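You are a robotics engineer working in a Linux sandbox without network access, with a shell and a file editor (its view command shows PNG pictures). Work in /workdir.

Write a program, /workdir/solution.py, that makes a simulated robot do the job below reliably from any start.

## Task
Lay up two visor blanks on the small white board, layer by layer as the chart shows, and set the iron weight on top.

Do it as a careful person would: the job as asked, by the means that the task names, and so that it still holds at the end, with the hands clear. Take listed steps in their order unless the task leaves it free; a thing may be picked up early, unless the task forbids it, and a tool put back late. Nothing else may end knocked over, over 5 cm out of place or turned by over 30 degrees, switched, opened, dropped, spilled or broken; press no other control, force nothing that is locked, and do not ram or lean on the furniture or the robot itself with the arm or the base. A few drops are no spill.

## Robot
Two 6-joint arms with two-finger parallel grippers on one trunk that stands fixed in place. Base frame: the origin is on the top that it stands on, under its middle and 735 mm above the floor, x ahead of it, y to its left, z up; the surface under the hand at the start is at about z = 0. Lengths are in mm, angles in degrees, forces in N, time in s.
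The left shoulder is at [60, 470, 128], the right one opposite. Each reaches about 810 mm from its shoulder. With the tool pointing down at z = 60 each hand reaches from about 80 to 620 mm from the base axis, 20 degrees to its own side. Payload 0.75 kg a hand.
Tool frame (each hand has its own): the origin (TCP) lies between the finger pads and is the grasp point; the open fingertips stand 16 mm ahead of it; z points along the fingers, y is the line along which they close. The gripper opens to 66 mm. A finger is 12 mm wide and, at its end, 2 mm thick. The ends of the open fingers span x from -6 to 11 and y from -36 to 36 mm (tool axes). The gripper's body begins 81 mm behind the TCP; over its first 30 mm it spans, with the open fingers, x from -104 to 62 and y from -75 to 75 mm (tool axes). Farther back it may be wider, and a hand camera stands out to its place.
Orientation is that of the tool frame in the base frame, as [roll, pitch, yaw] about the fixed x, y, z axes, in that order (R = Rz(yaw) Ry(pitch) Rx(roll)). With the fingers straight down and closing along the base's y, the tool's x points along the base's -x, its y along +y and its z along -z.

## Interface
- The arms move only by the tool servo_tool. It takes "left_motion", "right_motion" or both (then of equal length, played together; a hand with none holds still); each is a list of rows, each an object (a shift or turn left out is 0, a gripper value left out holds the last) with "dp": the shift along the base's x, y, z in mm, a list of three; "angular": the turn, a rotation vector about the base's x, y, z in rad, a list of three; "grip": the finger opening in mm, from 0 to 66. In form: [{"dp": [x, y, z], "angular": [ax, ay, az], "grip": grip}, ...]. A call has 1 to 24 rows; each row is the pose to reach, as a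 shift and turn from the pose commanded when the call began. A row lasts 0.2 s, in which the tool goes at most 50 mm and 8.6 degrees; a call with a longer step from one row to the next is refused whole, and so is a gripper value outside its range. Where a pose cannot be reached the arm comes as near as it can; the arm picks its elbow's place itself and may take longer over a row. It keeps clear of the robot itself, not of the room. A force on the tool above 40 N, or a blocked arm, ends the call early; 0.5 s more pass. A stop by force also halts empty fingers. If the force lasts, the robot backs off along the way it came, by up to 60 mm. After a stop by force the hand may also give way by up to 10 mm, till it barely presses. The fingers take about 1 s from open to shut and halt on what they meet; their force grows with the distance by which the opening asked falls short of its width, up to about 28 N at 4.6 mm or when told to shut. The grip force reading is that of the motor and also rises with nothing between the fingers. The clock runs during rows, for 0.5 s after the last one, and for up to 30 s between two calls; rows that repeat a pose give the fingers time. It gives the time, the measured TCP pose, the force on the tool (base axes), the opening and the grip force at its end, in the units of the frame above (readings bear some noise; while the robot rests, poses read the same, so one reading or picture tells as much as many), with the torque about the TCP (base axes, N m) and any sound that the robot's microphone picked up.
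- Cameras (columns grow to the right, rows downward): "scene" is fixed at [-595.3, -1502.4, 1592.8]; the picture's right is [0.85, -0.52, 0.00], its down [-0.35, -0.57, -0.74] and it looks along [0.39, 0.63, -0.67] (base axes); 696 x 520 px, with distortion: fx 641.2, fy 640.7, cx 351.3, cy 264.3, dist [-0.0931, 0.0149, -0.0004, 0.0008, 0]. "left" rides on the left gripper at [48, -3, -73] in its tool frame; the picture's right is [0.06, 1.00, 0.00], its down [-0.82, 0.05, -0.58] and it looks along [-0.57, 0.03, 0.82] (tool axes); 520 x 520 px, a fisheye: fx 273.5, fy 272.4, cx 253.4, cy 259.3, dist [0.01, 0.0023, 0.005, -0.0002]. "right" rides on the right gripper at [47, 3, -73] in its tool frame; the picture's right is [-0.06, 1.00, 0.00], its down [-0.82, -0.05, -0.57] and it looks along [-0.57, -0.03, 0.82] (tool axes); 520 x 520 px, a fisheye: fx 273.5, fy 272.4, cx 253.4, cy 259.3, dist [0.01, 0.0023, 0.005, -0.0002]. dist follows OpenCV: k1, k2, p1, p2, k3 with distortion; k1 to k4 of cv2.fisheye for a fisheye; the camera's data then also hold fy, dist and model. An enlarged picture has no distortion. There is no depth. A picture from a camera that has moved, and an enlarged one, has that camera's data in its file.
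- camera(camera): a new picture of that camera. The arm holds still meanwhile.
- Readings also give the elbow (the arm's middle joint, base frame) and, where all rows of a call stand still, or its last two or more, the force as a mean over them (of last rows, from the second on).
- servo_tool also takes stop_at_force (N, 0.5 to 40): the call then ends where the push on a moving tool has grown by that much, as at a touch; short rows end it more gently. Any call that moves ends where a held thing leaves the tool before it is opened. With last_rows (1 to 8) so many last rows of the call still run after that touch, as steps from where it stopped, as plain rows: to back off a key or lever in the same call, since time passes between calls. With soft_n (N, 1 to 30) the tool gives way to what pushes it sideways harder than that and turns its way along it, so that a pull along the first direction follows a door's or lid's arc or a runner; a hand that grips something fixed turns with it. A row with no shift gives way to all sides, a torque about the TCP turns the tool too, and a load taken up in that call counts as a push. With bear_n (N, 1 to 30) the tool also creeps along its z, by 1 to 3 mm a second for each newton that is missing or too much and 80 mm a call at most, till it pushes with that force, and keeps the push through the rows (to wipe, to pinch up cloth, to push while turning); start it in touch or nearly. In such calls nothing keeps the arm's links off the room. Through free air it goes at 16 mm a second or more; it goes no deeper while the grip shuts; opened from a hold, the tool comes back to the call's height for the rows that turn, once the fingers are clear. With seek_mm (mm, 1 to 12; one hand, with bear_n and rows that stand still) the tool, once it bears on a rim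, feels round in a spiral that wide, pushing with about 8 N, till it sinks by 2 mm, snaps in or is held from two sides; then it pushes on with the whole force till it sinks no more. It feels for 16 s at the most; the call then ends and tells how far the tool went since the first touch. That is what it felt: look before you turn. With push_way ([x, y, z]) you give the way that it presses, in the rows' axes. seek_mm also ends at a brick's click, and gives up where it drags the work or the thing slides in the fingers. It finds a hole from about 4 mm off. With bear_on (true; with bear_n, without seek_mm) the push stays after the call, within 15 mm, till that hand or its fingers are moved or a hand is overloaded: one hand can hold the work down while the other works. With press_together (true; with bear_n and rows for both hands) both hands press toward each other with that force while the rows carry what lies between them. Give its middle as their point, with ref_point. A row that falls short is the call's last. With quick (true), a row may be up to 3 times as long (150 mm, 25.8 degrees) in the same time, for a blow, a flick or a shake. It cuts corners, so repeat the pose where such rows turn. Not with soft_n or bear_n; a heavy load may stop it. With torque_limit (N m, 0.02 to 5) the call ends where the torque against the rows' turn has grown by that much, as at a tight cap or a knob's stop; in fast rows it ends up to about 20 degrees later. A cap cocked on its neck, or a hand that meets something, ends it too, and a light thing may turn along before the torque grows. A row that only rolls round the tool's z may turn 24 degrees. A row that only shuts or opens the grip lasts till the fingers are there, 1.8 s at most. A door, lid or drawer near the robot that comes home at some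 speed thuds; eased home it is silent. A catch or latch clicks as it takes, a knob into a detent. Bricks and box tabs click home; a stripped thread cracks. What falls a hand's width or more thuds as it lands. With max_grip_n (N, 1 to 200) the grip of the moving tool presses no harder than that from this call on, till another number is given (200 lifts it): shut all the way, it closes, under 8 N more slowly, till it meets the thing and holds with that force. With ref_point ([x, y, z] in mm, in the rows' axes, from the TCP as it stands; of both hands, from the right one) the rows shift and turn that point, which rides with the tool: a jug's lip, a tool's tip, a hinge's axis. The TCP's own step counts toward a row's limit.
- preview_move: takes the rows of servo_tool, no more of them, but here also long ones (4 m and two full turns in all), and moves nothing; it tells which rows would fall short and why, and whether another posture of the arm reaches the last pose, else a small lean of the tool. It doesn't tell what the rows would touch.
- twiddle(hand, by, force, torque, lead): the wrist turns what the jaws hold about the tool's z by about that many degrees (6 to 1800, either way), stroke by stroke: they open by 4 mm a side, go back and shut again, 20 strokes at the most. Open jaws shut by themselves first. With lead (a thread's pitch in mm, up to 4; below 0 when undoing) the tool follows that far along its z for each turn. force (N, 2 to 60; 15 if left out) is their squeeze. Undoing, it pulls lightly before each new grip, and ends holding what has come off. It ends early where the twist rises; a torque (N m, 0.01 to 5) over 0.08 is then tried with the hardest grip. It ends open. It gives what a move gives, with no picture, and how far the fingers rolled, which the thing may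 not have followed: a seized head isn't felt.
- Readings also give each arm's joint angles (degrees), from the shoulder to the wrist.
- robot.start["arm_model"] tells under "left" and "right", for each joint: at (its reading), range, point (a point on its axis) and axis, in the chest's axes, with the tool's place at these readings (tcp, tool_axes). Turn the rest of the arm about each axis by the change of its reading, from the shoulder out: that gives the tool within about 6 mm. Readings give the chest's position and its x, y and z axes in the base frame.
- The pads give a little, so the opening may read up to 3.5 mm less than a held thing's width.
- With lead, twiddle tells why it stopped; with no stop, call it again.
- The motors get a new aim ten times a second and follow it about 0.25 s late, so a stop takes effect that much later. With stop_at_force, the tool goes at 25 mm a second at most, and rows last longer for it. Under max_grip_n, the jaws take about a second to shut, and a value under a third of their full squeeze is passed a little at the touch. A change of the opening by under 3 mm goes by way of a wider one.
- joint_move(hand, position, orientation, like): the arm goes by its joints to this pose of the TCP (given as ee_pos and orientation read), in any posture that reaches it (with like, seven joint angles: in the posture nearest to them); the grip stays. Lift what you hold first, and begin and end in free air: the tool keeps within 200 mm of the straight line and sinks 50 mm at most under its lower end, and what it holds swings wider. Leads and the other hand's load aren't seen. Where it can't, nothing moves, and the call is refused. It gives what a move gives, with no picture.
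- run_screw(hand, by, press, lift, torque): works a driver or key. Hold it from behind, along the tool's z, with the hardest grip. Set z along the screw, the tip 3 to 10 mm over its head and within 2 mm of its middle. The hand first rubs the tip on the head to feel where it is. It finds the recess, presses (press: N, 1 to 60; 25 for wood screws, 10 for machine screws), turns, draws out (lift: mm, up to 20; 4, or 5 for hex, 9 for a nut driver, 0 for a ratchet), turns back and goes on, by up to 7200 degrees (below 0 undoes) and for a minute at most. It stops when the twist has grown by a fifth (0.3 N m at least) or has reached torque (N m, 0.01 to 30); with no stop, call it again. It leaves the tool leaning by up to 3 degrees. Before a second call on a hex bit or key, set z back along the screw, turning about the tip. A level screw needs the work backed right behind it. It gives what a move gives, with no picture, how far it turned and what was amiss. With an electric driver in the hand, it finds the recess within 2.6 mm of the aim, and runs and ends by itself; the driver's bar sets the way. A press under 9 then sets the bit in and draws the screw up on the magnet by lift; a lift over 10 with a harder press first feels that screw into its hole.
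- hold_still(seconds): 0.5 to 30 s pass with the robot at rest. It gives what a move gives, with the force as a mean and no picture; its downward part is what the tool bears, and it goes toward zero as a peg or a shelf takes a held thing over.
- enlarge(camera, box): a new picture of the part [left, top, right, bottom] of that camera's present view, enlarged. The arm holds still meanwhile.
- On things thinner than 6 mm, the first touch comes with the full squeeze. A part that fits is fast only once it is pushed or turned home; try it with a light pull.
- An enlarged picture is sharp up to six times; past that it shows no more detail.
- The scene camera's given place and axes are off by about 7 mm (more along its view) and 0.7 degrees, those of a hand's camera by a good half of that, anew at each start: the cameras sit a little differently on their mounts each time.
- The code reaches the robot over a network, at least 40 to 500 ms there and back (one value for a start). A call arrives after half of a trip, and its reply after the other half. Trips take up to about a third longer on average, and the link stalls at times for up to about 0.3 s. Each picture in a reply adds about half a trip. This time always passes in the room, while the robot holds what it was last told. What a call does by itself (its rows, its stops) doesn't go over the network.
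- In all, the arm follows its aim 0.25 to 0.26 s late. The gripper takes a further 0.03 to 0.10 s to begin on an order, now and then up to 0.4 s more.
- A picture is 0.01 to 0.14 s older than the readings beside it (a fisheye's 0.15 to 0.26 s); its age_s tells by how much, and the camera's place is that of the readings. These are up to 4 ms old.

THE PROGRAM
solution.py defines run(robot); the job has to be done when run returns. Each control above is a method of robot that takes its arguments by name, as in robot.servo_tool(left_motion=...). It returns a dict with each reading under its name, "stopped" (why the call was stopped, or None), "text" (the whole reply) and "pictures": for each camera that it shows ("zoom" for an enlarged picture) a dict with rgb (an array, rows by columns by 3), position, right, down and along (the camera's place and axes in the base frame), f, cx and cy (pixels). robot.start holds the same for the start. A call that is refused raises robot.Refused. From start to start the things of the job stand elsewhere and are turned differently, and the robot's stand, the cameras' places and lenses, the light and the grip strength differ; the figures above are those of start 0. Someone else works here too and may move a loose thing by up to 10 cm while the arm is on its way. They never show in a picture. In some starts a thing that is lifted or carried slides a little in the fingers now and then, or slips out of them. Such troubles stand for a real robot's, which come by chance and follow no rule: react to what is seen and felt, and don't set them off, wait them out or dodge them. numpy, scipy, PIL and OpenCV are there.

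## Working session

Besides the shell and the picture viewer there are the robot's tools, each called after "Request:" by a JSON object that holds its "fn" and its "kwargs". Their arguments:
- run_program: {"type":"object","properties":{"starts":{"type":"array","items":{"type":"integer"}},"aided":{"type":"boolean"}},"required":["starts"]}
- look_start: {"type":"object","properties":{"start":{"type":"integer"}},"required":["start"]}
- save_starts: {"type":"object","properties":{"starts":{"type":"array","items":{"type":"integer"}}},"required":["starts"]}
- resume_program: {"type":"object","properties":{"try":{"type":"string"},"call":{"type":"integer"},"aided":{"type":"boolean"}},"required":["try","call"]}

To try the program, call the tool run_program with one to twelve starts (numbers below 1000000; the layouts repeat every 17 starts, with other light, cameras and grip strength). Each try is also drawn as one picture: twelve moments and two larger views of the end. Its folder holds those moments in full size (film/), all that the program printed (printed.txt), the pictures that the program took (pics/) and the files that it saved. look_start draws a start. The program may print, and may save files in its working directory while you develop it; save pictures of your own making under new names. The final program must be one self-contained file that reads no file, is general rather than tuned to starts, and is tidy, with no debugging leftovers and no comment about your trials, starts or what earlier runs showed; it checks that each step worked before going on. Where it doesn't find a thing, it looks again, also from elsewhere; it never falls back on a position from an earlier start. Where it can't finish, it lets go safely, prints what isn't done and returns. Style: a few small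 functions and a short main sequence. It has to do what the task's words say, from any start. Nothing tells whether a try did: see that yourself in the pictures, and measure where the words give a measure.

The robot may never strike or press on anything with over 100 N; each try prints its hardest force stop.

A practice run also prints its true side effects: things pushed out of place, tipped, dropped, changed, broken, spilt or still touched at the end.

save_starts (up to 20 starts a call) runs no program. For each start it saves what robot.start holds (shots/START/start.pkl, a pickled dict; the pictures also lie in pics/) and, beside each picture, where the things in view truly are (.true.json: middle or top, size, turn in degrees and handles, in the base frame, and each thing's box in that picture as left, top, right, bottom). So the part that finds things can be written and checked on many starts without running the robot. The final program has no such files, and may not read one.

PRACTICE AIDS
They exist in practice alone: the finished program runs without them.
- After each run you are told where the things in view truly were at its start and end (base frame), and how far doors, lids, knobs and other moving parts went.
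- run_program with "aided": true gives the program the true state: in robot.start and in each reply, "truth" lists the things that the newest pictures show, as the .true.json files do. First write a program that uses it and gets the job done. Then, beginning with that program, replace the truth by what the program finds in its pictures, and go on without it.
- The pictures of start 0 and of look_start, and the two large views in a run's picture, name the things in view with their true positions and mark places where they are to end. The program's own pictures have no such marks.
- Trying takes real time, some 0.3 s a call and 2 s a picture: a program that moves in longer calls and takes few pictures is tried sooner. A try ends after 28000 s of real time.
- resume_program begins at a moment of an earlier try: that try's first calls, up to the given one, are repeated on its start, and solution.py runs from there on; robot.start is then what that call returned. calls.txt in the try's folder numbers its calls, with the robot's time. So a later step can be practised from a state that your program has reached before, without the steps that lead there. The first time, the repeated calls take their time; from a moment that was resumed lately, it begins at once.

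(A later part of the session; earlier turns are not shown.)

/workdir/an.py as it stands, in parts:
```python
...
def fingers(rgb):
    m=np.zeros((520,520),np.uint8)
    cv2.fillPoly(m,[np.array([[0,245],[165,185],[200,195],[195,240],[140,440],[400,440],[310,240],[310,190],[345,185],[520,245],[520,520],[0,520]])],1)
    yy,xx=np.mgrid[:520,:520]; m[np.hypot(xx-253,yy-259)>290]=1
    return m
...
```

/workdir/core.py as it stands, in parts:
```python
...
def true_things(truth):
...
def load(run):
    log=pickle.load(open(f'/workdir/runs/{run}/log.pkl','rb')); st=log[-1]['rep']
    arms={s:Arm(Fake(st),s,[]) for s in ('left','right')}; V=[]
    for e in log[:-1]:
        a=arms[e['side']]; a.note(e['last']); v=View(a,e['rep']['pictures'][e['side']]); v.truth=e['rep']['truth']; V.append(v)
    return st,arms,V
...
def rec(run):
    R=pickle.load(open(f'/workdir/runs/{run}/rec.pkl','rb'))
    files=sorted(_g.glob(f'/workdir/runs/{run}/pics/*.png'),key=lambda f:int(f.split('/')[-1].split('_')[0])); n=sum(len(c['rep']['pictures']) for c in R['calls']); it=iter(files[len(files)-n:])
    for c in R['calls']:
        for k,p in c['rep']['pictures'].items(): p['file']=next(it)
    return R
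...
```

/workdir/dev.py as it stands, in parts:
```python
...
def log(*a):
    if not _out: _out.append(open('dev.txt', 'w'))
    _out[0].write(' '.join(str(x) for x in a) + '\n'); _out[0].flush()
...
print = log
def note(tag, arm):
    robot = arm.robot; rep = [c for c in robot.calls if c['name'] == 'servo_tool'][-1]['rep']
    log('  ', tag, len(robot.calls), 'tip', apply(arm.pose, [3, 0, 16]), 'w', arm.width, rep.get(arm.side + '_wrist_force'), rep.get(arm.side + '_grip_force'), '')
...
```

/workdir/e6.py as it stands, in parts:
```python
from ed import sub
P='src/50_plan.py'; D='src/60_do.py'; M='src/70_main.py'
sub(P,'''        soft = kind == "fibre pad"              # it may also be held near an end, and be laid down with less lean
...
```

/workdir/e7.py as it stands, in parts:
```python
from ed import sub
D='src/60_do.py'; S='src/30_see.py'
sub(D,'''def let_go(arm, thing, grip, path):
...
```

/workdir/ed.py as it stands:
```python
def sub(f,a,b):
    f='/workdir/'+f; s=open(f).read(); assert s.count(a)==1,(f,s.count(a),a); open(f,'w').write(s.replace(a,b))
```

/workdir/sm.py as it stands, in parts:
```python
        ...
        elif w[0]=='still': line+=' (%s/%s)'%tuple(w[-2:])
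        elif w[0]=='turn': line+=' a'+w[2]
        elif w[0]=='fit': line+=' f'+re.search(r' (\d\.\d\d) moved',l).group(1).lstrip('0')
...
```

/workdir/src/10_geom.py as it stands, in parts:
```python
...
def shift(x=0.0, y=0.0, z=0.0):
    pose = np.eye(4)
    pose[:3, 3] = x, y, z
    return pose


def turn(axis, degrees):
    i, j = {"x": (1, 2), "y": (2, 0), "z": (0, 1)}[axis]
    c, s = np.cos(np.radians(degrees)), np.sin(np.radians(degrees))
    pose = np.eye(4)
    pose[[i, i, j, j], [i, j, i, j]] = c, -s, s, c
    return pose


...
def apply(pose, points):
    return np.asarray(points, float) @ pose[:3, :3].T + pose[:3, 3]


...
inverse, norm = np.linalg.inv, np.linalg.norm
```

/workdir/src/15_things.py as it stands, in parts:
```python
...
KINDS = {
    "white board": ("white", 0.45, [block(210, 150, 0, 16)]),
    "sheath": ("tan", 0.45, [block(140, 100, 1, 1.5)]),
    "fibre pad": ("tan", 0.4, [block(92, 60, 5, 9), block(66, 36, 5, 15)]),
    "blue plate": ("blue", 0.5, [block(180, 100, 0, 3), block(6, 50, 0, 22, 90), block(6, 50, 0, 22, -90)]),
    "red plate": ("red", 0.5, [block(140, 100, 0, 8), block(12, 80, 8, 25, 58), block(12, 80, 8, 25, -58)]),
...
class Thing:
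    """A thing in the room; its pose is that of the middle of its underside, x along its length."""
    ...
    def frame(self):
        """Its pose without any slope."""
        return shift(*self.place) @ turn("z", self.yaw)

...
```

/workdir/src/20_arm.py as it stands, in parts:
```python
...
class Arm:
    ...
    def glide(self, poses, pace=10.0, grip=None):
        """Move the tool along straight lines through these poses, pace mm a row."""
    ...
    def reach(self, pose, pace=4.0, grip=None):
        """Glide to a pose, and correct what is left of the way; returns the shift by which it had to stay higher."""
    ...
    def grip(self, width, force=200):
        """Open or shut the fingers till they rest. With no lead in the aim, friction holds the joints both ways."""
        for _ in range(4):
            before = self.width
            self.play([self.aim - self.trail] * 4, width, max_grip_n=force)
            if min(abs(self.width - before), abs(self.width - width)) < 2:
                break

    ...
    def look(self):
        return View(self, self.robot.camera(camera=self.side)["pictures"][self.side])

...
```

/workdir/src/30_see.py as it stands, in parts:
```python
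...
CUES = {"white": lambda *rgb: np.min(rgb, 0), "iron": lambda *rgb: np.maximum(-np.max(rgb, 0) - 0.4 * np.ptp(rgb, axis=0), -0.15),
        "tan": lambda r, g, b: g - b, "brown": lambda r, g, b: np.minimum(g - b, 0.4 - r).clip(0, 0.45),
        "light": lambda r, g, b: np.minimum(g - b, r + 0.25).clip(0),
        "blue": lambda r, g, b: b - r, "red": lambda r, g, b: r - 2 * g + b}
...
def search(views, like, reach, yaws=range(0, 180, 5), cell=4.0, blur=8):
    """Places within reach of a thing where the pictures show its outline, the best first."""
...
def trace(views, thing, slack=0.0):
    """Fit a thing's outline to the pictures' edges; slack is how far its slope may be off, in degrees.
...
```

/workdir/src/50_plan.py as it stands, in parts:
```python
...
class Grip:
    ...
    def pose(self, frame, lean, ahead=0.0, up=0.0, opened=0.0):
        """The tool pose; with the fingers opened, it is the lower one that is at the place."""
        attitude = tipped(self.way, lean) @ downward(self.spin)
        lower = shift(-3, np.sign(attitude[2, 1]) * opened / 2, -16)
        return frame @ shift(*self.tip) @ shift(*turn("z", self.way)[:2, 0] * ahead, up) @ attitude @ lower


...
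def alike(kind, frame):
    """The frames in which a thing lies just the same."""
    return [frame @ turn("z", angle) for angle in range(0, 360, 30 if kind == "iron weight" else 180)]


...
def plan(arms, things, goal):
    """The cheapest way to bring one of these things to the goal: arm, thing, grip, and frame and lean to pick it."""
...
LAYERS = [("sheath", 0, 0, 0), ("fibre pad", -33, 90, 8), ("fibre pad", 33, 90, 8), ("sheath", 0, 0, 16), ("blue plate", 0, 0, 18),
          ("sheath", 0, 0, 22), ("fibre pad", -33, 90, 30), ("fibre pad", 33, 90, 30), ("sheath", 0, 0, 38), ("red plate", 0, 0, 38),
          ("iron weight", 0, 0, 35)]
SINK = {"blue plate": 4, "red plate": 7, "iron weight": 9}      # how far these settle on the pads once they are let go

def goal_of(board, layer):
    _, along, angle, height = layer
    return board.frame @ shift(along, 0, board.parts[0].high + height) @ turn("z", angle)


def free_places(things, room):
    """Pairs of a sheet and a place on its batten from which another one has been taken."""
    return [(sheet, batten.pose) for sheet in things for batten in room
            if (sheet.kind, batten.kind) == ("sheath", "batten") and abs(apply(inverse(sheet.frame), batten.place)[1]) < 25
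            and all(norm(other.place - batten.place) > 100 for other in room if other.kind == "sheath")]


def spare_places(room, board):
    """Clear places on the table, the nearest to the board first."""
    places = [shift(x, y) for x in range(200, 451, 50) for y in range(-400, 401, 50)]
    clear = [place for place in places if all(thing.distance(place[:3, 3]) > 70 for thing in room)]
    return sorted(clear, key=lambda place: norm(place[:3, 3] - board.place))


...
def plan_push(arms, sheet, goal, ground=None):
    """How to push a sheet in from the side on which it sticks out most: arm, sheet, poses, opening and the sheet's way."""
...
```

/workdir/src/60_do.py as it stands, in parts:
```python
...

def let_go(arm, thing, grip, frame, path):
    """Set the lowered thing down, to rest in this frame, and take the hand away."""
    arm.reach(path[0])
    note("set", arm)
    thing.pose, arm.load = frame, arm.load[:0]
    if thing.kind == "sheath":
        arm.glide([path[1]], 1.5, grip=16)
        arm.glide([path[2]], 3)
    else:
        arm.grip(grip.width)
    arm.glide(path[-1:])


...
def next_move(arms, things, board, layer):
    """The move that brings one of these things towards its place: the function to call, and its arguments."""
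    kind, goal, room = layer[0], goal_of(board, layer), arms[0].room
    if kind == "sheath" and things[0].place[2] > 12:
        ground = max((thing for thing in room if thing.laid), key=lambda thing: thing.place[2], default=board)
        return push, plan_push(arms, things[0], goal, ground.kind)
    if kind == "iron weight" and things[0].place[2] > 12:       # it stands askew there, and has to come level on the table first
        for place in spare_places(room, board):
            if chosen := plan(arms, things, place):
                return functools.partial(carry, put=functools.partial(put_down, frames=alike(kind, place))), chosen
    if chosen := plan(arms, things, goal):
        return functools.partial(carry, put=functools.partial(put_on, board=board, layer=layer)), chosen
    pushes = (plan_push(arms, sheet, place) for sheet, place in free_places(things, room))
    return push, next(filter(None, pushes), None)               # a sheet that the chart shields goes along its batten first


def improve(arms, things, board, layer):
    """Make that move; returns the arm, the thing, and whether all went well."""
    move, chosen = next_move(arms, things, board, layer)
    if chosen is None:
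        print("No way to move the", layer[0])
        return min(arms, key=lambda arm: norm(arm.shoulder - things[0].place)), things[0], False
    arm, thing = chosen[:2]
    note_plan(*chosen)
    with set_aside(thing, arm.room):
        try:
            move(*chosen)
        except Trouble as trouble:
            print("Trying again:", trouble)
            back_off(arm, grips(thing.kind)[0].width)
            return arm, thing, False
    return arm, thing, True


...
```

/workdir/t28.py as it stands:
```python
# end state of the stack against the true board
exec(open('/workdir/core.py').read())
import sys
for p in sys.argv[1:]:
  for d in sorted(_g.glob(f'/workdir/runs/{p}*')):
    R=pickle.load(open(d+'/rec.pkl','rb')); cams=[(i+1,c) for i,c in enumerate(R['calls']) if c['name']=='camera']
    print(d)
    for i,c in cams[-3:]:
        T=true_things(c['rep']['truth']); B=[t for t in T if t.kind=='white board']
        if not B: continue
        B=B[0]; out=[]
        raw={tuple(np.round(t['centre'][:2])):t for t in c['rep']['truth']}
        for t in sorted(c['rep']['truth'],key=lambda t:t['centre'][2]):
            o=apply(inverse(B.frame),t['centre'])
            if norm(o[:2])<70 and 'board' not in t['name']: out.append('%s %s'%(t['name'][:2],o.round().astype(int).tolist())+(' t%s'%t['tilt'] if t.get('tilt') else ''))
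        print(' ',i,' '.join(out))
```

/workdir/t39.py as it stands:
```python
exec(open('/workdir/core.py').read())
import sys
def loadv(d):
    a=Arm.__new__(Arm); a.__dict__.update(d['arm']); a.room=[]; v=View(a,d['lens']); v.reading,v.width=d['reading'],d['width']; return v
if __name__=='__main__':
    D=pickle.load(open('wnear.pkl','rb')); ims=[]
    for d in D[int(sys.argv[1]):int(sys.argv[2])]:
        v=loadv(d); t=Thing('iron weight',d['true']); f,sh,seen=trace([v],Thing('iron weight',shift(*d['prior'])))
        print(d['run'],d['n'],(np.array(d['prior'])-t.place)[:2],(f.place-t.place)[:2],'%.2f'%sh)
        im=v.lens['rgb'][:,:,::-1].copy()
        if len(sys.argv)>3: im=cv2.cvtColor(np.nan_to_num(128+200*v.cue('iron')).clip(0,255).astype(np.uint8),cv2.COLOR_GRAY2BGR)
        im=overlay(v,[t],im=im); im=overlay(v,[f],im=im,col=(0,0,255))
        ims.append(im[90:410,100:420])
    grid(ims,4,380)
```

Request:
{"fn": "resume_program", "kwargs": {"try": "035_start38", "call": 332, "aided": true}}

```text
start 38: the program ran to its end; ended at 835 s after 60 calls; force stops 0; side effects: none; picture: runs/036_start38/film.png
truly, at the start (base frame, mm): sheath piece middle [255.0, 345.0, 7.0], its own corners [[305.0, 276.0, 12.0], [305.0, 415.0, 12.0], [207.0, 416.0, 1.0], [206.0, 274.0, 1.0]], 100% lying open; sheath piece middle [255.0, 515.0, 7.0], its own corners [[305.0, 445.0, 12.0], [304.0, 585.0, 12.0], [205.0, 585.0, 1.0], [204.0, 444.0, 1.0]], 100% lying open; sheath piece middle [395.0, 345.0, 7.0], its own corners [[445.0, 274.0, 12.0], [443.0, 414.0, 12.0], [346.0, 414.0, 1.0], [346.0, 275.0, 1.0]], 100% lying open; sheath piece middle [395.0, 515.0, 7.0], its own corners [[445.0, 445.0, 12.0], [444.0, 584.0, 12.0], [344.0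, 586.0, 1.0], [344.0, 445.0, 1.0]], 100% lying open; fibre pad middle [430.0, 210.0, 7.0]; fibre pad middle [430.0, 115.0, 7.0]; fibre pad middle [430.0, 20.0, 7.0]; fibre pad middle [405.0, -76.0, 7.0]; blue parting plate middle [207.0, -114.0, 11.0], turned 127.0 degrees; red press plate middle [375.0, -328.0, 13.0], turned -9.0 degrees; iron weight middle [136.0, -344.0, 23.0], turned 1.0 degrees; small white board middle [246.0, 180.0, 8.0], turned 178.0 degrees; layer chart middle [600.0, 141.0, 133.0], turned -96.0 degrees
truly, at the end (base frame, mm): sheath piece middle [246.0, 182.0, 17.0], its own corners [[319.0, 226.0, 17.0], [181.0, 238.0, 17.0], [171.0, 140.0, 17.0], [313.0, 126.0, 17.0]], 100% lying open; sheath piece middle [244.0, 186.0, 67.0], its own corners [[318.0, 223.0, 39.0], [177.0, 226.0, 33.0], [172.0, 149.0, 93.0], [311.0, 145.0, 99.0]], 88% lying open; sheath piece middle [248.0, 173.0, 39.0], its own corners [[317.0, 224.0, 35.0], [178.0, 222.0, 33.0], [177.0, 121.0, 43.0], [318.0, 123.0, 45.0]], 100% lying open; fibre pad middle [278.0, 178.0, 47.0]; fibre pad middle [278.0, 180.0, 24.0]; fibre pad middle [213.0, 177.0, 48.0]; blue parting plate middle [245.0, 176.0, 44.0], turned 178.0 degrees; red press plate middle [243.0, 219.0, 59.0], turned -178.0 degrees; iron weight middle [244.0, 291.0, 33.0], turned -147.0 degrees; small white board middle [246.0, 180.0, 8.0], turned 178.0 degrees
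```

```bash
cd /workdir && cut -c1-150 runs/036*/dev.txt; python3 t28.py 036
```

```text
LAYER 10
TAKE iron weight right [ 136. -340.    0.] [-6.7  0.  28. ] 0 0 -40
   fit 4 iron weight 0.80 moved [ 2. -1.] 0.0 err iron w [2. 3. 0.] -1.0
   down 5 tip [ 134.8 -347.2   27.5] w 55.9 [0.3, 1.9, 3.9] 0.0 
   shut 7 tip [ 134.6 -346.8   27.2] w 22.1 [0.0, 1.7, -0.3] 32.9 
   up 8 tip [ 136.3 -345.   108.6] w 22.1 [-0.7, 1.4, -10.5] 32.8 
   set 13 tip [245.6 200.3  88.9] w 21.9 [7.1, 21.2, -5.0] 33.5 
   fit 18 white board 0.61 moved [0.5 8. ] 0.5 err white  [-0.1 10.2 -0. ] 0.9
Traceback (most recent call last):
  File "solution.py", line 1298, in run
    log("LAYER", index); arm = lay(arms, board, LAYERS[index])
                               ~~~^^^^^^^^^^^^^^^^^^^^^^^^^^^^
  File "solution.py", line 1145, in lay
    find_board(arm, board)
    ~~~~~~~~~~^^^^^^^^^^^^
  File "solution.py", line 961, in find_board
    find(arm, board)
    ~~~~^^^^^^^^^^^^
  File "solution.py", line 954, in find
    raise Trouble("the %s cannot be found" % thing.kind)
<run_path>.Trouble: the white board cannot be found

/workdir/runs/036_start38
  55 sh [0, -2, 17] fi [33, 2, 24] fi [-32, -1, 24] sh [-2, -2, 32] sh [-2, 7, 39] bl [1, 4, 44] t5 fi [-32, 1, 47] fi [33, 4, 48] re [4, -39, 59] t42 sh [2, -6, 67]
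  57 sh [0, -2, 17] fi [33, 2, 24] fi [-32, -1, 24] sh [-2, -2, 32] sh [-2, 7, 39] bl [1, 4, 44] t5 fi [-32, 1, 47] fi [33, 4, 48] re [4, -39, 59] t42 sh [2, -6, 67]
  59 sh [0, -2, 17] fi [33, 2, 24] fi [-32, -1, 24] sh [-2, -2, 32] sh [-2, 7, 39] bl [1, 4, 44] t5 fi [-32, 1, 47] fi [33, 4, 48] re [4, -39, 59] t42 sh [2, -6, 67]
```

```bash
cd /workdir && cat > t48.py <<'E'
exec(open('/workdir/core.py').read())
import glob,sys
rows=[]
for d in sorted(g for p in sys.argv[1:] for g in glob.glob(f'/workdir/runs/{p}*')):
    try: R=pickle.load(open(d+'/rec.pkl','rb'))
    except Exception: continue
    L=open(d+'/dev.txt').read().split('LAYER 10')
    if len(L)<2: continue
    L=L[1].split('\n'); st=[int(l.split()[1]) for l in L if l.strip().startswith('still')]; se=[l for l in L if l.strip().startswith('set')]
    if not st or not se: continue
    n=int(se[0].split()[1]); st=max(s for s in st if s<n); lean=[l for l in L if l.startswith('TAKE')][0].split()[-1]
    pre=R['calls'][st-1]['rep']['truth']; post=[c['rep']['truth'] for c in R['calls'][n:] if c['name']=='camera'][0]
    B=[t for t in true_things(pre) if t.kind=='white board'][0]; Bi=inverse(B.pose)
    g=lambda T,k:[apply(Bi,t['centre']) for t in sorted(T,key=lambda t:t['centre'][2]) if k in t['name'] and t['centre'][2]>15]
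    tl=lambda T,k:[t.get('tilt',0) for t in T if k in t['name']][0]
    pads=np.array(g(pre,'fibre')); w0=g(pre,'iron')[0]; w1=g(post,'iron')[0]; sh=[t for t in post if 'sheath' in t['name']]; C=apply(Bi,max(sh,key=lambda t:t['centre'][2])['own_corners'])
    co=np.linalg.lstsq(np.c_[C[:,:2],np.ones(4)],C[:,2],rcond=None)[0]; tilt=-np.degrees(co[1])
    row=[pads[:2,1].mean(),pads[-2:,1].mean(),g(pre,'blue')[0][1],g(pre,'red')[0][1],w0[1],w1[1],tilt]; rows.append(row)
    print(d.split('/')[-1].ljust(12),'lean',lean.rjust(3),'pads %4.1f %4.1f blue %4.1f red %4.1f w0 %4.1f w1 %5.1f tilt %5.1f'%tuple(row),'t0',tl(pre,'iron'),'along %.0f'%w0[0])
r=np.array(rows); r=r[np.abs(r[:,6])<10]; A=r[:,:5]; c=np.linalg.lstsq(A,r[:,6],rcond=None)[0]; print(c,np.std(A@c-r[:,6]),np.sqrt((r**2).mean(0)))
E
python3 t48.py 026 028 030 032 035
```

```text
026_start13  lean   0 pads  1.2  7.6 blue  0.9 red  1.8 w0  2.2 w1  -3.1 tilt  -5.4 t0 0 along -2
026_start7   lean   0 pads  1.6 -0.6 blue  0.7 red -1.0 w0 -0.7 w1  -2.2 tilt  -1.4 t0 2 along -1
026_start8   lean  20 pads -1.5 -2.6 blue -1.0 red -1.9 w0 -0.0 w1   2.0 tilt   1.4 t0 1 along 0
028_start17  lean  10 pads -2.4 -0.0 blue -2.7 red -2.0 w0 -0.4 w1   5.4 tilt   5.1 t0 1 along 1
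028_start19  lean  10 pads -2.0 -7.5 blue  4.0 red  3.0 w0  1.0 w1  12.0 tilt  12.0 t0 0 along -3
028_start9   lean   0 pads -1.0  0.6 blue -0.8 red -0.5 w0  0.8 w1   5.0 tilt   4.0 t0 0 along -1
030_start1   lean  10 pads  0.5  0.5 blue  1.0 red -1.0 w0  0.0 w1  -4.0 tilt  -2.3 t0 1 along -2
030_start10  lean  10 pads -1.5 -1.2 blue  0.0 red  0.0 w0 -1.1 w1   2.9 tilt   2.9 t0 1 along 1
030_start21  lean  40 pads  0.0  0.6 blue -2.6 red  0.3 w0  0.0 w1  -0.9 tilt  -0.0 t0 0 along -0
030_start23  lean   0 pads  1.1 -1.0 blue -1.0 red  0.1 w0 -0.9 w1   1.1 tilt   0.5 t0 1 along 3
030_start3   lean   0 pads  0.9 -0.5 blue -1.9 red -1.8 w0 -2.5 w1  -6.3 tilt  -4.8 t0 0 along -2
032_start1   lean  10 pads -3.0 -2.0 blue -1.0 red  1.0 w0 -2.0 w1   7.0 tilt   6.6 t0 1 along 5
032_start11  lean   0 pads  2.2 -1.0 blue -1.4 red -1.2 w0 -2.3 w1  -4.3 tilt  -3.4 t0 2 along -2
032_start12  lean  10 pads  2.2 -0.5 blue  2.0 red  1.9 w0  1.0 w1   2.0 tilt   0.9 t0 1 along 0
032_start14  lean  10 pads -1.1 -2.9 blue -1.1 red  0.7 w0  0.3 w1   3.3 tilt   4.1 t0 1 along -2
032_start15  lean   0 pads -1.3 -0.9 blue  2.7 red  0.9 w0  1.8 w1   5.8 tilt   4.7 t0 1 along 1
032_start22  lean   0 pads -0.7  0.1 blue -1.2 red -1.1 w0 -3.0 w1  -2.6 tilt  -1.8 t0 1 along 3
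035_start30  lean   0 pads  1.8  0.2 blue  0.0 red  1.4 w0 -0.9 w1  -1.8 tilt  -1.7 t0 0 along 0
035_start33  lean -10 pads  2.4 -0.1 blue  1.1 red -0.2 w0  1.9 w1   1.9 tilt   0.5 t0 1 along 1
035_start34  lean  10 pads -1.4 -0.4 blue -1.8 red -4.9 w0  0.0 w1  -5.0 tilt  -3.6 t0 1 along 0
035_start36  lean  10 pads -1.0 -1.0 blue -2.0 red  1.0 w0 -1.0 w1   1.0 tilt   1.2 t0 0 along 1
035_start37  lean   0 pads -0.8  0.5 blue  1.2 red  0.7 w0 -1.0 w1   0.2 tilt  -0.0 t0 0 along -0
035_start38  lean  40 pads  0.5 -0.4 blue  3.0 red -0.8 w0 -5.1 w1 -22.1 tilt -13.1 t0 6 along -3
035_start40  lean   0 pads -0.5  0.5 blue -0.1 red -1.0 w0  0.0 w1  -1.1 tilt   0.3 t0 1 along 0
035_start41  lean   0 pads  2.4  1.6 blue -0.3 red -1.0 w0  1.5 w1  -3.2 tilt  -3.5 t0 1 along -2
035_start42  lean -20 pads -1.5 -2.0 blue -1.0 red  2.1 w0 -1.0 w1   1.0 tilt   2.3 t0 1 along 1
035_start43  lean   0 pads  0.0 -0.5 blue -0.8 red  1.2 w0  0.0 w1  -4.5 tilt  -2.9 t0 0 along -0
[-1.21 -0.81  0.04  0.61  0.72] 1.6601739878673227 [1.56 1.91 1.44 1.55 1.37 3.61 3.19]
```

```bash
cd /workdir && cat > e8.py <<'E'
from ed import sub
P='src/50_plan.py'; D='src/60_do.py'
sub(P,'''    """The frames in which a thing lies just the same."""
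    return [frame @ turn("z", angle) for angle in range(0, 360, 30 if kind == "iron weight" else 180)]
''','''    """The frames in which a thing lies just the same; on the stack, the fingers must be able to keep the weight from tipping."""
    angles = (0,) if kind != "iron weight" else (0, 20, -20) if frame[2, 3] > 12 else range(0, 180, 30)
    return [frame @ turn("z", angle + half) for angle in angles for half in (0, 180)]
''')
sub(D,'''def let_go(arm, thing, grip, frame, path):
    """Set the lowered thing down, to rest in this frame, and take the hand away."""
    arm.reach(path[0])
    note("set", arm)
    thing.pose, arm.load = frame, arm.load[:0]
    if thing.kind == "sheath":
        arm.glide([path[1]], 1.5, grip=16)
        arm.glide([path[2]], 3)
    else:
        arm.grip(grip.width)
    arm.glide(path[-1:])
''','''def balance(arm, weight, pose):
    """Let the weight settle between barely opened fingers. While the soft stack leans under it, set it more to the other side."""
    for tries_left in (4, 3, 2, 1, 0):
        arm.grip(38)
        fitted = trace([arm.look()], weight)[0]
        aside = apply(inverse(arm.pose), fitted.place)[1]
        note_balance(arm, aside)
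        if abs(aside) < 3.5 or not tries_left:
            return
        arm.grip(0)
        back = shift(*-np.clip(0.7 * aside, -5, 5) * arm.pose[:3, 1])
        arm.glide([shift(z=14) @ pose, shift(z=14) @ back @ pose], 3)
        pose, weight.pose = back @ pose, back @ weight.pose
        arm.reach(pose)


def let_go(arm, thing, grip, frame, path):
    """Set the lowered thing down, to rest in this frame, and take the hand away."""
    arm.reach(path[0])
    note("set", arm)
    thing.pose, arm.load = frame, arm.load[:0]
    if thing.kind == "iron weight" and frame[2, 3] > 12:
        balance(arm, thing, path[0])
    if thing.kind == "sheath":
        arm.glide([path[1]], 1.5, grip=16)
        arm.glide([path[2]], 3)
    else:
        arm.grip(grip.width)
    arm.glide(path[-1:])
''')
sub(P,'"iron weight": 9} ','"iron weight": 3} ')
s=open(D).read()
a=s.index('    if kind == "iron weight" and things[0].place[2] > 12:'); b=s.index('def improve(')
s=s[:a]+'''    askew = kind == "iron weight" and things[0].place[2] > 12   # then it has to come level on the table first
    if not askew and (chosen := plan(arms, things, goal)):
        return functools.partial(carry, put=functools.partial(put_on, board=board, layer=layer)), chosen
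    if kind == "sheath":                        # one that the chart shields goes along its batten first
        return push, next(filter(None, (plan_push(arms, sheet, place) for sheet, place in free_places(things, room))), None)
    for place in spare_places(room, board)[:8]:
        if chosen := plan(arms, things, place):
            return functools.partial(carry, put=functools.partial(put_down, frames=alike(kind, place))), chosen
    return None, None


'''+s[b:]
open(D,'w').write(s)
open('dev.py','a').write('''def note_balance(arm, aside):
    T = arm.robot.truth or []
    log('   balance', len(arm.robot.calls), '%.1f' % aside, 'w', arm.width, apply(arm.pose, [3, 0, 16]), [(t['centre'], t.get('tilt')) for t in T if 'iron' in t['name']])
''')
sub('sm.py',"elif w[0]=='turn'","elif w[0]=='balance': line+=' b'+w[2]\n        elif w[0]=='turn'")
E
python3 e8.py; cat t9.py | head -40; cat > t49.py <<'E'
exec(open('/workdir/t39.py').read().split("if __name__")[0])
D=pickle.load(open('after.pkl','rb')); res=[]
for d in D:
    if d['layer'] not in (2,4,8,10): continue
    v=loadv(d); board=[Thing(k,p) for k,p in d['room'] if k=='white board'][0]
    v.arm.room=[Thing(l[0],goal_of(board,l)) for l in LAYERS[:d['layer']+1]]
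    r=search([v],Thing(board.kind,shift(*board.place+[20,-30,0])),170)
    res.append((d['layer'],r[0].score if r else 0,norm(r[0].place-board.place) if r else 99))
res=np.array(res)
for i in (2,4,8,10):
    r=res[res[:,0]==i]; print(i,len(r),'score',np.sort(r[:,1])[[0,1,2,8]],'off',np.sort(r[:,2])[[8,-2,-1]])
E
python3 t49.py
```

```text
exec(open('/workdir/core.py').read())
import sys,time
only=[a for a in sys.argv[1:] if not a.isdigit()]
for s in ([int(a) for a in sys.argv[1:] if a.isdigit()] or range(17)):
    st=start(s); arms,room=set_up(Fake(st)); T=true_things(st['truth']); room+=T+[Thing('batten',pick_frames(t)[0]) for t in T if t.kind=='sheath']
    room[0].pose[1,3]=max(room[0].place[1],max(t.place[1] for t in T)+220)
    for a in arms: a.reading=PARKED.copy()
    board=[t for t in T if t.kind=='white board'][0]; free=list(T); out=[]; t0=time.time(); y0=min(u['centre'][1] for u in st['truth'] if 'sheath' in u['name'])
    for i,layer in enumerate(LAYERS):
        k=layer[0]; g=goal_of(board,layer); c=[t for t in free if t.kind==k]
        if only and k[0] not in only[0]: t=c[0]; free.remove(t); t.pose=g; continue
        p=plan(arms,c,g)
        if p is None and k=='sheath':
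            for t in c:
                B=[b for b in room if b.kind=='batten' and abs(b.place[0]-t.place[0])<25 and all(norm(o.place-b.place)>100 for o in T if o.kind=='sheath')]
                if B: t.pose=t.put(*B[0].place[:2],t.yaw).pose; out.append('SLIDE'); break
            p=plan(arms,c,g)
        if p is None: out.append(k[0]+':NONE'); t=c[0]
        else:
            a,t,gr,fr,ln=p
            out.append('%s:%s%d'%(k[0],a.side[0].upper(),plan.cost)+('(%d,%d x%d k%d /%d)'%(t.place[0]>320,t.place[1]>y0+80,gr.tip[0],gr.way+90,ln) if k=='sheath' else '/%d'%ln))
        free.remove(t); t.pose=g
    print(s,board.place[:2].round(),round(board.yaw),' '.join(out),'%.0fs'%(time.time()-t0),flush=True)
2 17 score [0.53 0.56 0.59 0.7 ] off [2.   2.   4.47]
4 17 score [0. 0. 0. 0.] off [99. 99. 99.]
8 17 score [0. 0. 0. 0.] off [99. 99. 99.]
10 16 score [0. 0. 0. 0.] off [99. 99. 99.]
```

```bash
cd /workdir && cat > t49.py <<'E'
exec(open('/workdir/t39.py').read().split("if __name__")[0])
D=pickle.load(open('after.pkl','rb'))
KINDS['stack']=('laden',0.45,KINDS['white board'][2])
for name,f in (('a',lambda *rgb: np.maximum(np.min(rgb,0),np.ptp(rgb,axis=0)-0.15).clip(-0.1)),('b',lambda *rgb: np.maximum(np.min(rgb,0),np.ptp(rgb,axis=0)-0.15))):
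  CUES['laden']=f; res=[]
  for d in D:
    if d['layer'] not in (0,2,4,8,10): continue
    v=loadv(d); board=[Thing(k,p) for k,p in d['room'] if k=='white board'][0]
    v.arm.room=[Thing(l[0],goal_of(board,l)) for l in LAYERS[:d['layer']+1]]
    r=search([v],Thing('stack',shift(*board.place+[20,-30,0])),170)
    r=sorted(r[:5],key=lambda t:norm(t.place-board.place)); room=v.arm.room; v.arm.room=[]
    ft,sh,_=trace([v],Thing(board.kind,r[0].pose)) if r else (board,0,0)
    res.append((d['layer'],r[0].score if r else 0,norm(r[0].place-board.place) if r else 99,sh,norm(ft.place-board.place)))
  res=np.array(res)
  for i in (0,2,4,8,10):
    r=res[res[:,0]==i]; print(name,i,len(r),'score',np.sort(r[:,1])[[0,1,2,8]],'off',np.sort(r[:,2])[[8,-2,-1]],'share',np.sort(r[:,3])[[0,1,2,8]],np.sort(r[:,4])[-2:])
E
python3 t49.py; python3 t9.py i
```

```text
a 0 17 score [0.   0.   0.   0.51] off [ 4.47 99.   99.  ] share [0. 0. 0. 1.] [1.68 3.33]
a 2 17 score [0.51 0.53 0.53 0.59] off [2.   4.47 4.47] share [0.9  0.94 1.   1.  ] [1.77 1.96]
a 4 17 score [0.   0.   0.   0.54] off [10.77 99.   99.  ] share [0.   0.   0.   0.82] [2.02 2.08]
a 8 17 score [0.   0.   0.   0.52] off [10. 99. 99.] share [0.   0.   0.   0.84] [2.31 2.55]
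a 10 16 score [0.   0.56 0.56 0.6 ] off [ 4.47 10.77 99.  ] share [0.   0.8  0.87 0.91] [1.67 7.61]
b 0 17 score [0.   0.   0.   0.51] off [ 4.47 99.   99.  ] share [0. 0. 0. 1.] [1.68 3.33]
b 2 17 score [0.51 0.53 0.53 0.59] off [2.   4.47 4.47] share [0.9  0.94 1.   1.  ] [1.77 1.96]
b 4 17 score [0.   0.   0.   0.55] off [10.77 99.   99.  ] share [0.   0.   0.   0.82] [2.02 2.08]
b 8 17 score [0.   0.   0.   0.53] off [10. 99. 99.] share [0.   0.   0.   0.84] [2.32 2.55]
b 10 16 score [0.   0.56 0.57 0.6 ] off [ 4.47  7.21 99.  ] share [0.   0.8  0.87 0.91] [1.67 7.61]
0 [214. -32.] -119 i:R4/0 0s
1 [241.  46.] -90 i:R5/10 0s
2 [275.  40.] -90 i:R5/10 0s
3 [193. -16.] -161 i:R0/0 0s
4 [246. 180.] 178 i:NONE 0s
5 [227.  31.] -164 i:R5/-10 0s
6 [183.  57.] -92 i:R0/0 0s
7 [248.  35.] 107 i:R0/0 0s
8 [245.  98.] -92 i:R10/20 0s
9 [211. -22.] 57 i:R5/10 0s
10 [289.  52.] -84 i:R5/10 0s
11 [230.  36.] -101 i:R0/0 0s
12 [251.  58.] -88 i:R5/10 0s
13 [188. -51.] 62 i:R0/0 0s
14 [242.  53.] -81 i:R5/10 0s
15 [198.  12.] 28 i:R5/10 0s
16 [283.  34.] -84 i:R5/10 0s
```

```bash
cd /workdir; ls; wc -l src/*; cat build.py; cat exp_full.py
```

```text
a1.py
a2.py
a3.py
a4.py
a5.py
after.pkl
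an.py
build.py
cl.py
core.py
dev.py
dev.txt
e1.py
e2.py
e3.py
e4.py
e5.py
e6.py
e7.py
e8.py
ed.py
exp.py
exp_full.py
lib.py
mont.py
near.pkl
pics
replay.py
rp2.py
runs
sb.py
shots
sm.py
solution.py
src
src_bak_029
src_bak_035
start0
t1.py
t10.py
t11.py
t12.py
t13.py
t14.py
t15.py
t16.py
t17.py
t18.py
t19.py
t2.py
t20.py
t21.py
t22.py
t23.py
t24.py
t25.py
t26.py
t27.py
t28.py
t29.py
t3.py
t30.py
t31.py
t32.py
t33.py
t34.py
t35.py
t36.py
t37.py
t38.py
t39.py
t4.py
t40.py
t41.py
t42.py
t43.py
t44.py
t45.py
t46.py
t47.py
t48.py
t49.py
t5.py
t6.py
t7.py
t8.py
t9.py
tl.py
truecal.pkl
turn.pkl
view
wall.pkl
wnear.pkl
   67 src/10_geom.py
  105 src/15_things.py
  208 src/20_arm.py
  198 src/30_see.py
  138 src/40_survey.py
  176 src/50_plan.py
  290 src/60_do.py
   23 src/70_main.py
 1205 total
import sys, glob, pickle, base64
src=''.join(open(f).read() for f in sorted(glob.glob('/workdir/src/*.py')))
if len(sys.argv)>1 and sys.argv[1]=='final':
    open('/workdir/solution.py','w').write(src); sys.exit()
src+=open('/workdir/dev.py').read()
if len(sys.argv)>1:
    R=pickle.load(open(f'/workdir/runs/{sys.argv[1]}/rec.pkl','rb'))
    st=R['states'][int(sys.argv[2])] if len(sys.argv)>2 else R['state']; print('resume at call',st['call'])
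    src+='import base64\nSTATE = pickle.loads(base64.b64decode(%r))\n'%base64.b64encode(pickle.dumps(st))
else: src+='STATE = None\n'
open('/workdir/solution.py','w').write(src+open('/workdir/exp.py').read())
compile(open('/workdir/solution.py').read(),'s','exec')
def run(robot):
    robot = Recorder(robot); states = []; base = STATE['call'] if STATE else 0
    try:
        if STATE: arms, room = thaw(robot, STATE)
        else:
            arms, room = setup(robot)
            for arm in arms: arm.wake()
            survey(arms, room); log(len(robot.calls), compare(room, robot.start.get('truth') or []))
        board = [t for t in room if t.kind == 'white board'][0]
        for index in range((STATE or {}).get('index', 0), len(LAYERS)):
            states.append(freeze(arms, room, call=base + len(robot.calls), index=index))
            log("LAYER", index); arm = lay(arms, board, LAYERS[index])
        check_press(arm, board)
        for arm in arms: arm.park()
        log('DONE')
    except Exception:
        log(traceback.format_exc())
    robot.save(states=states)
```

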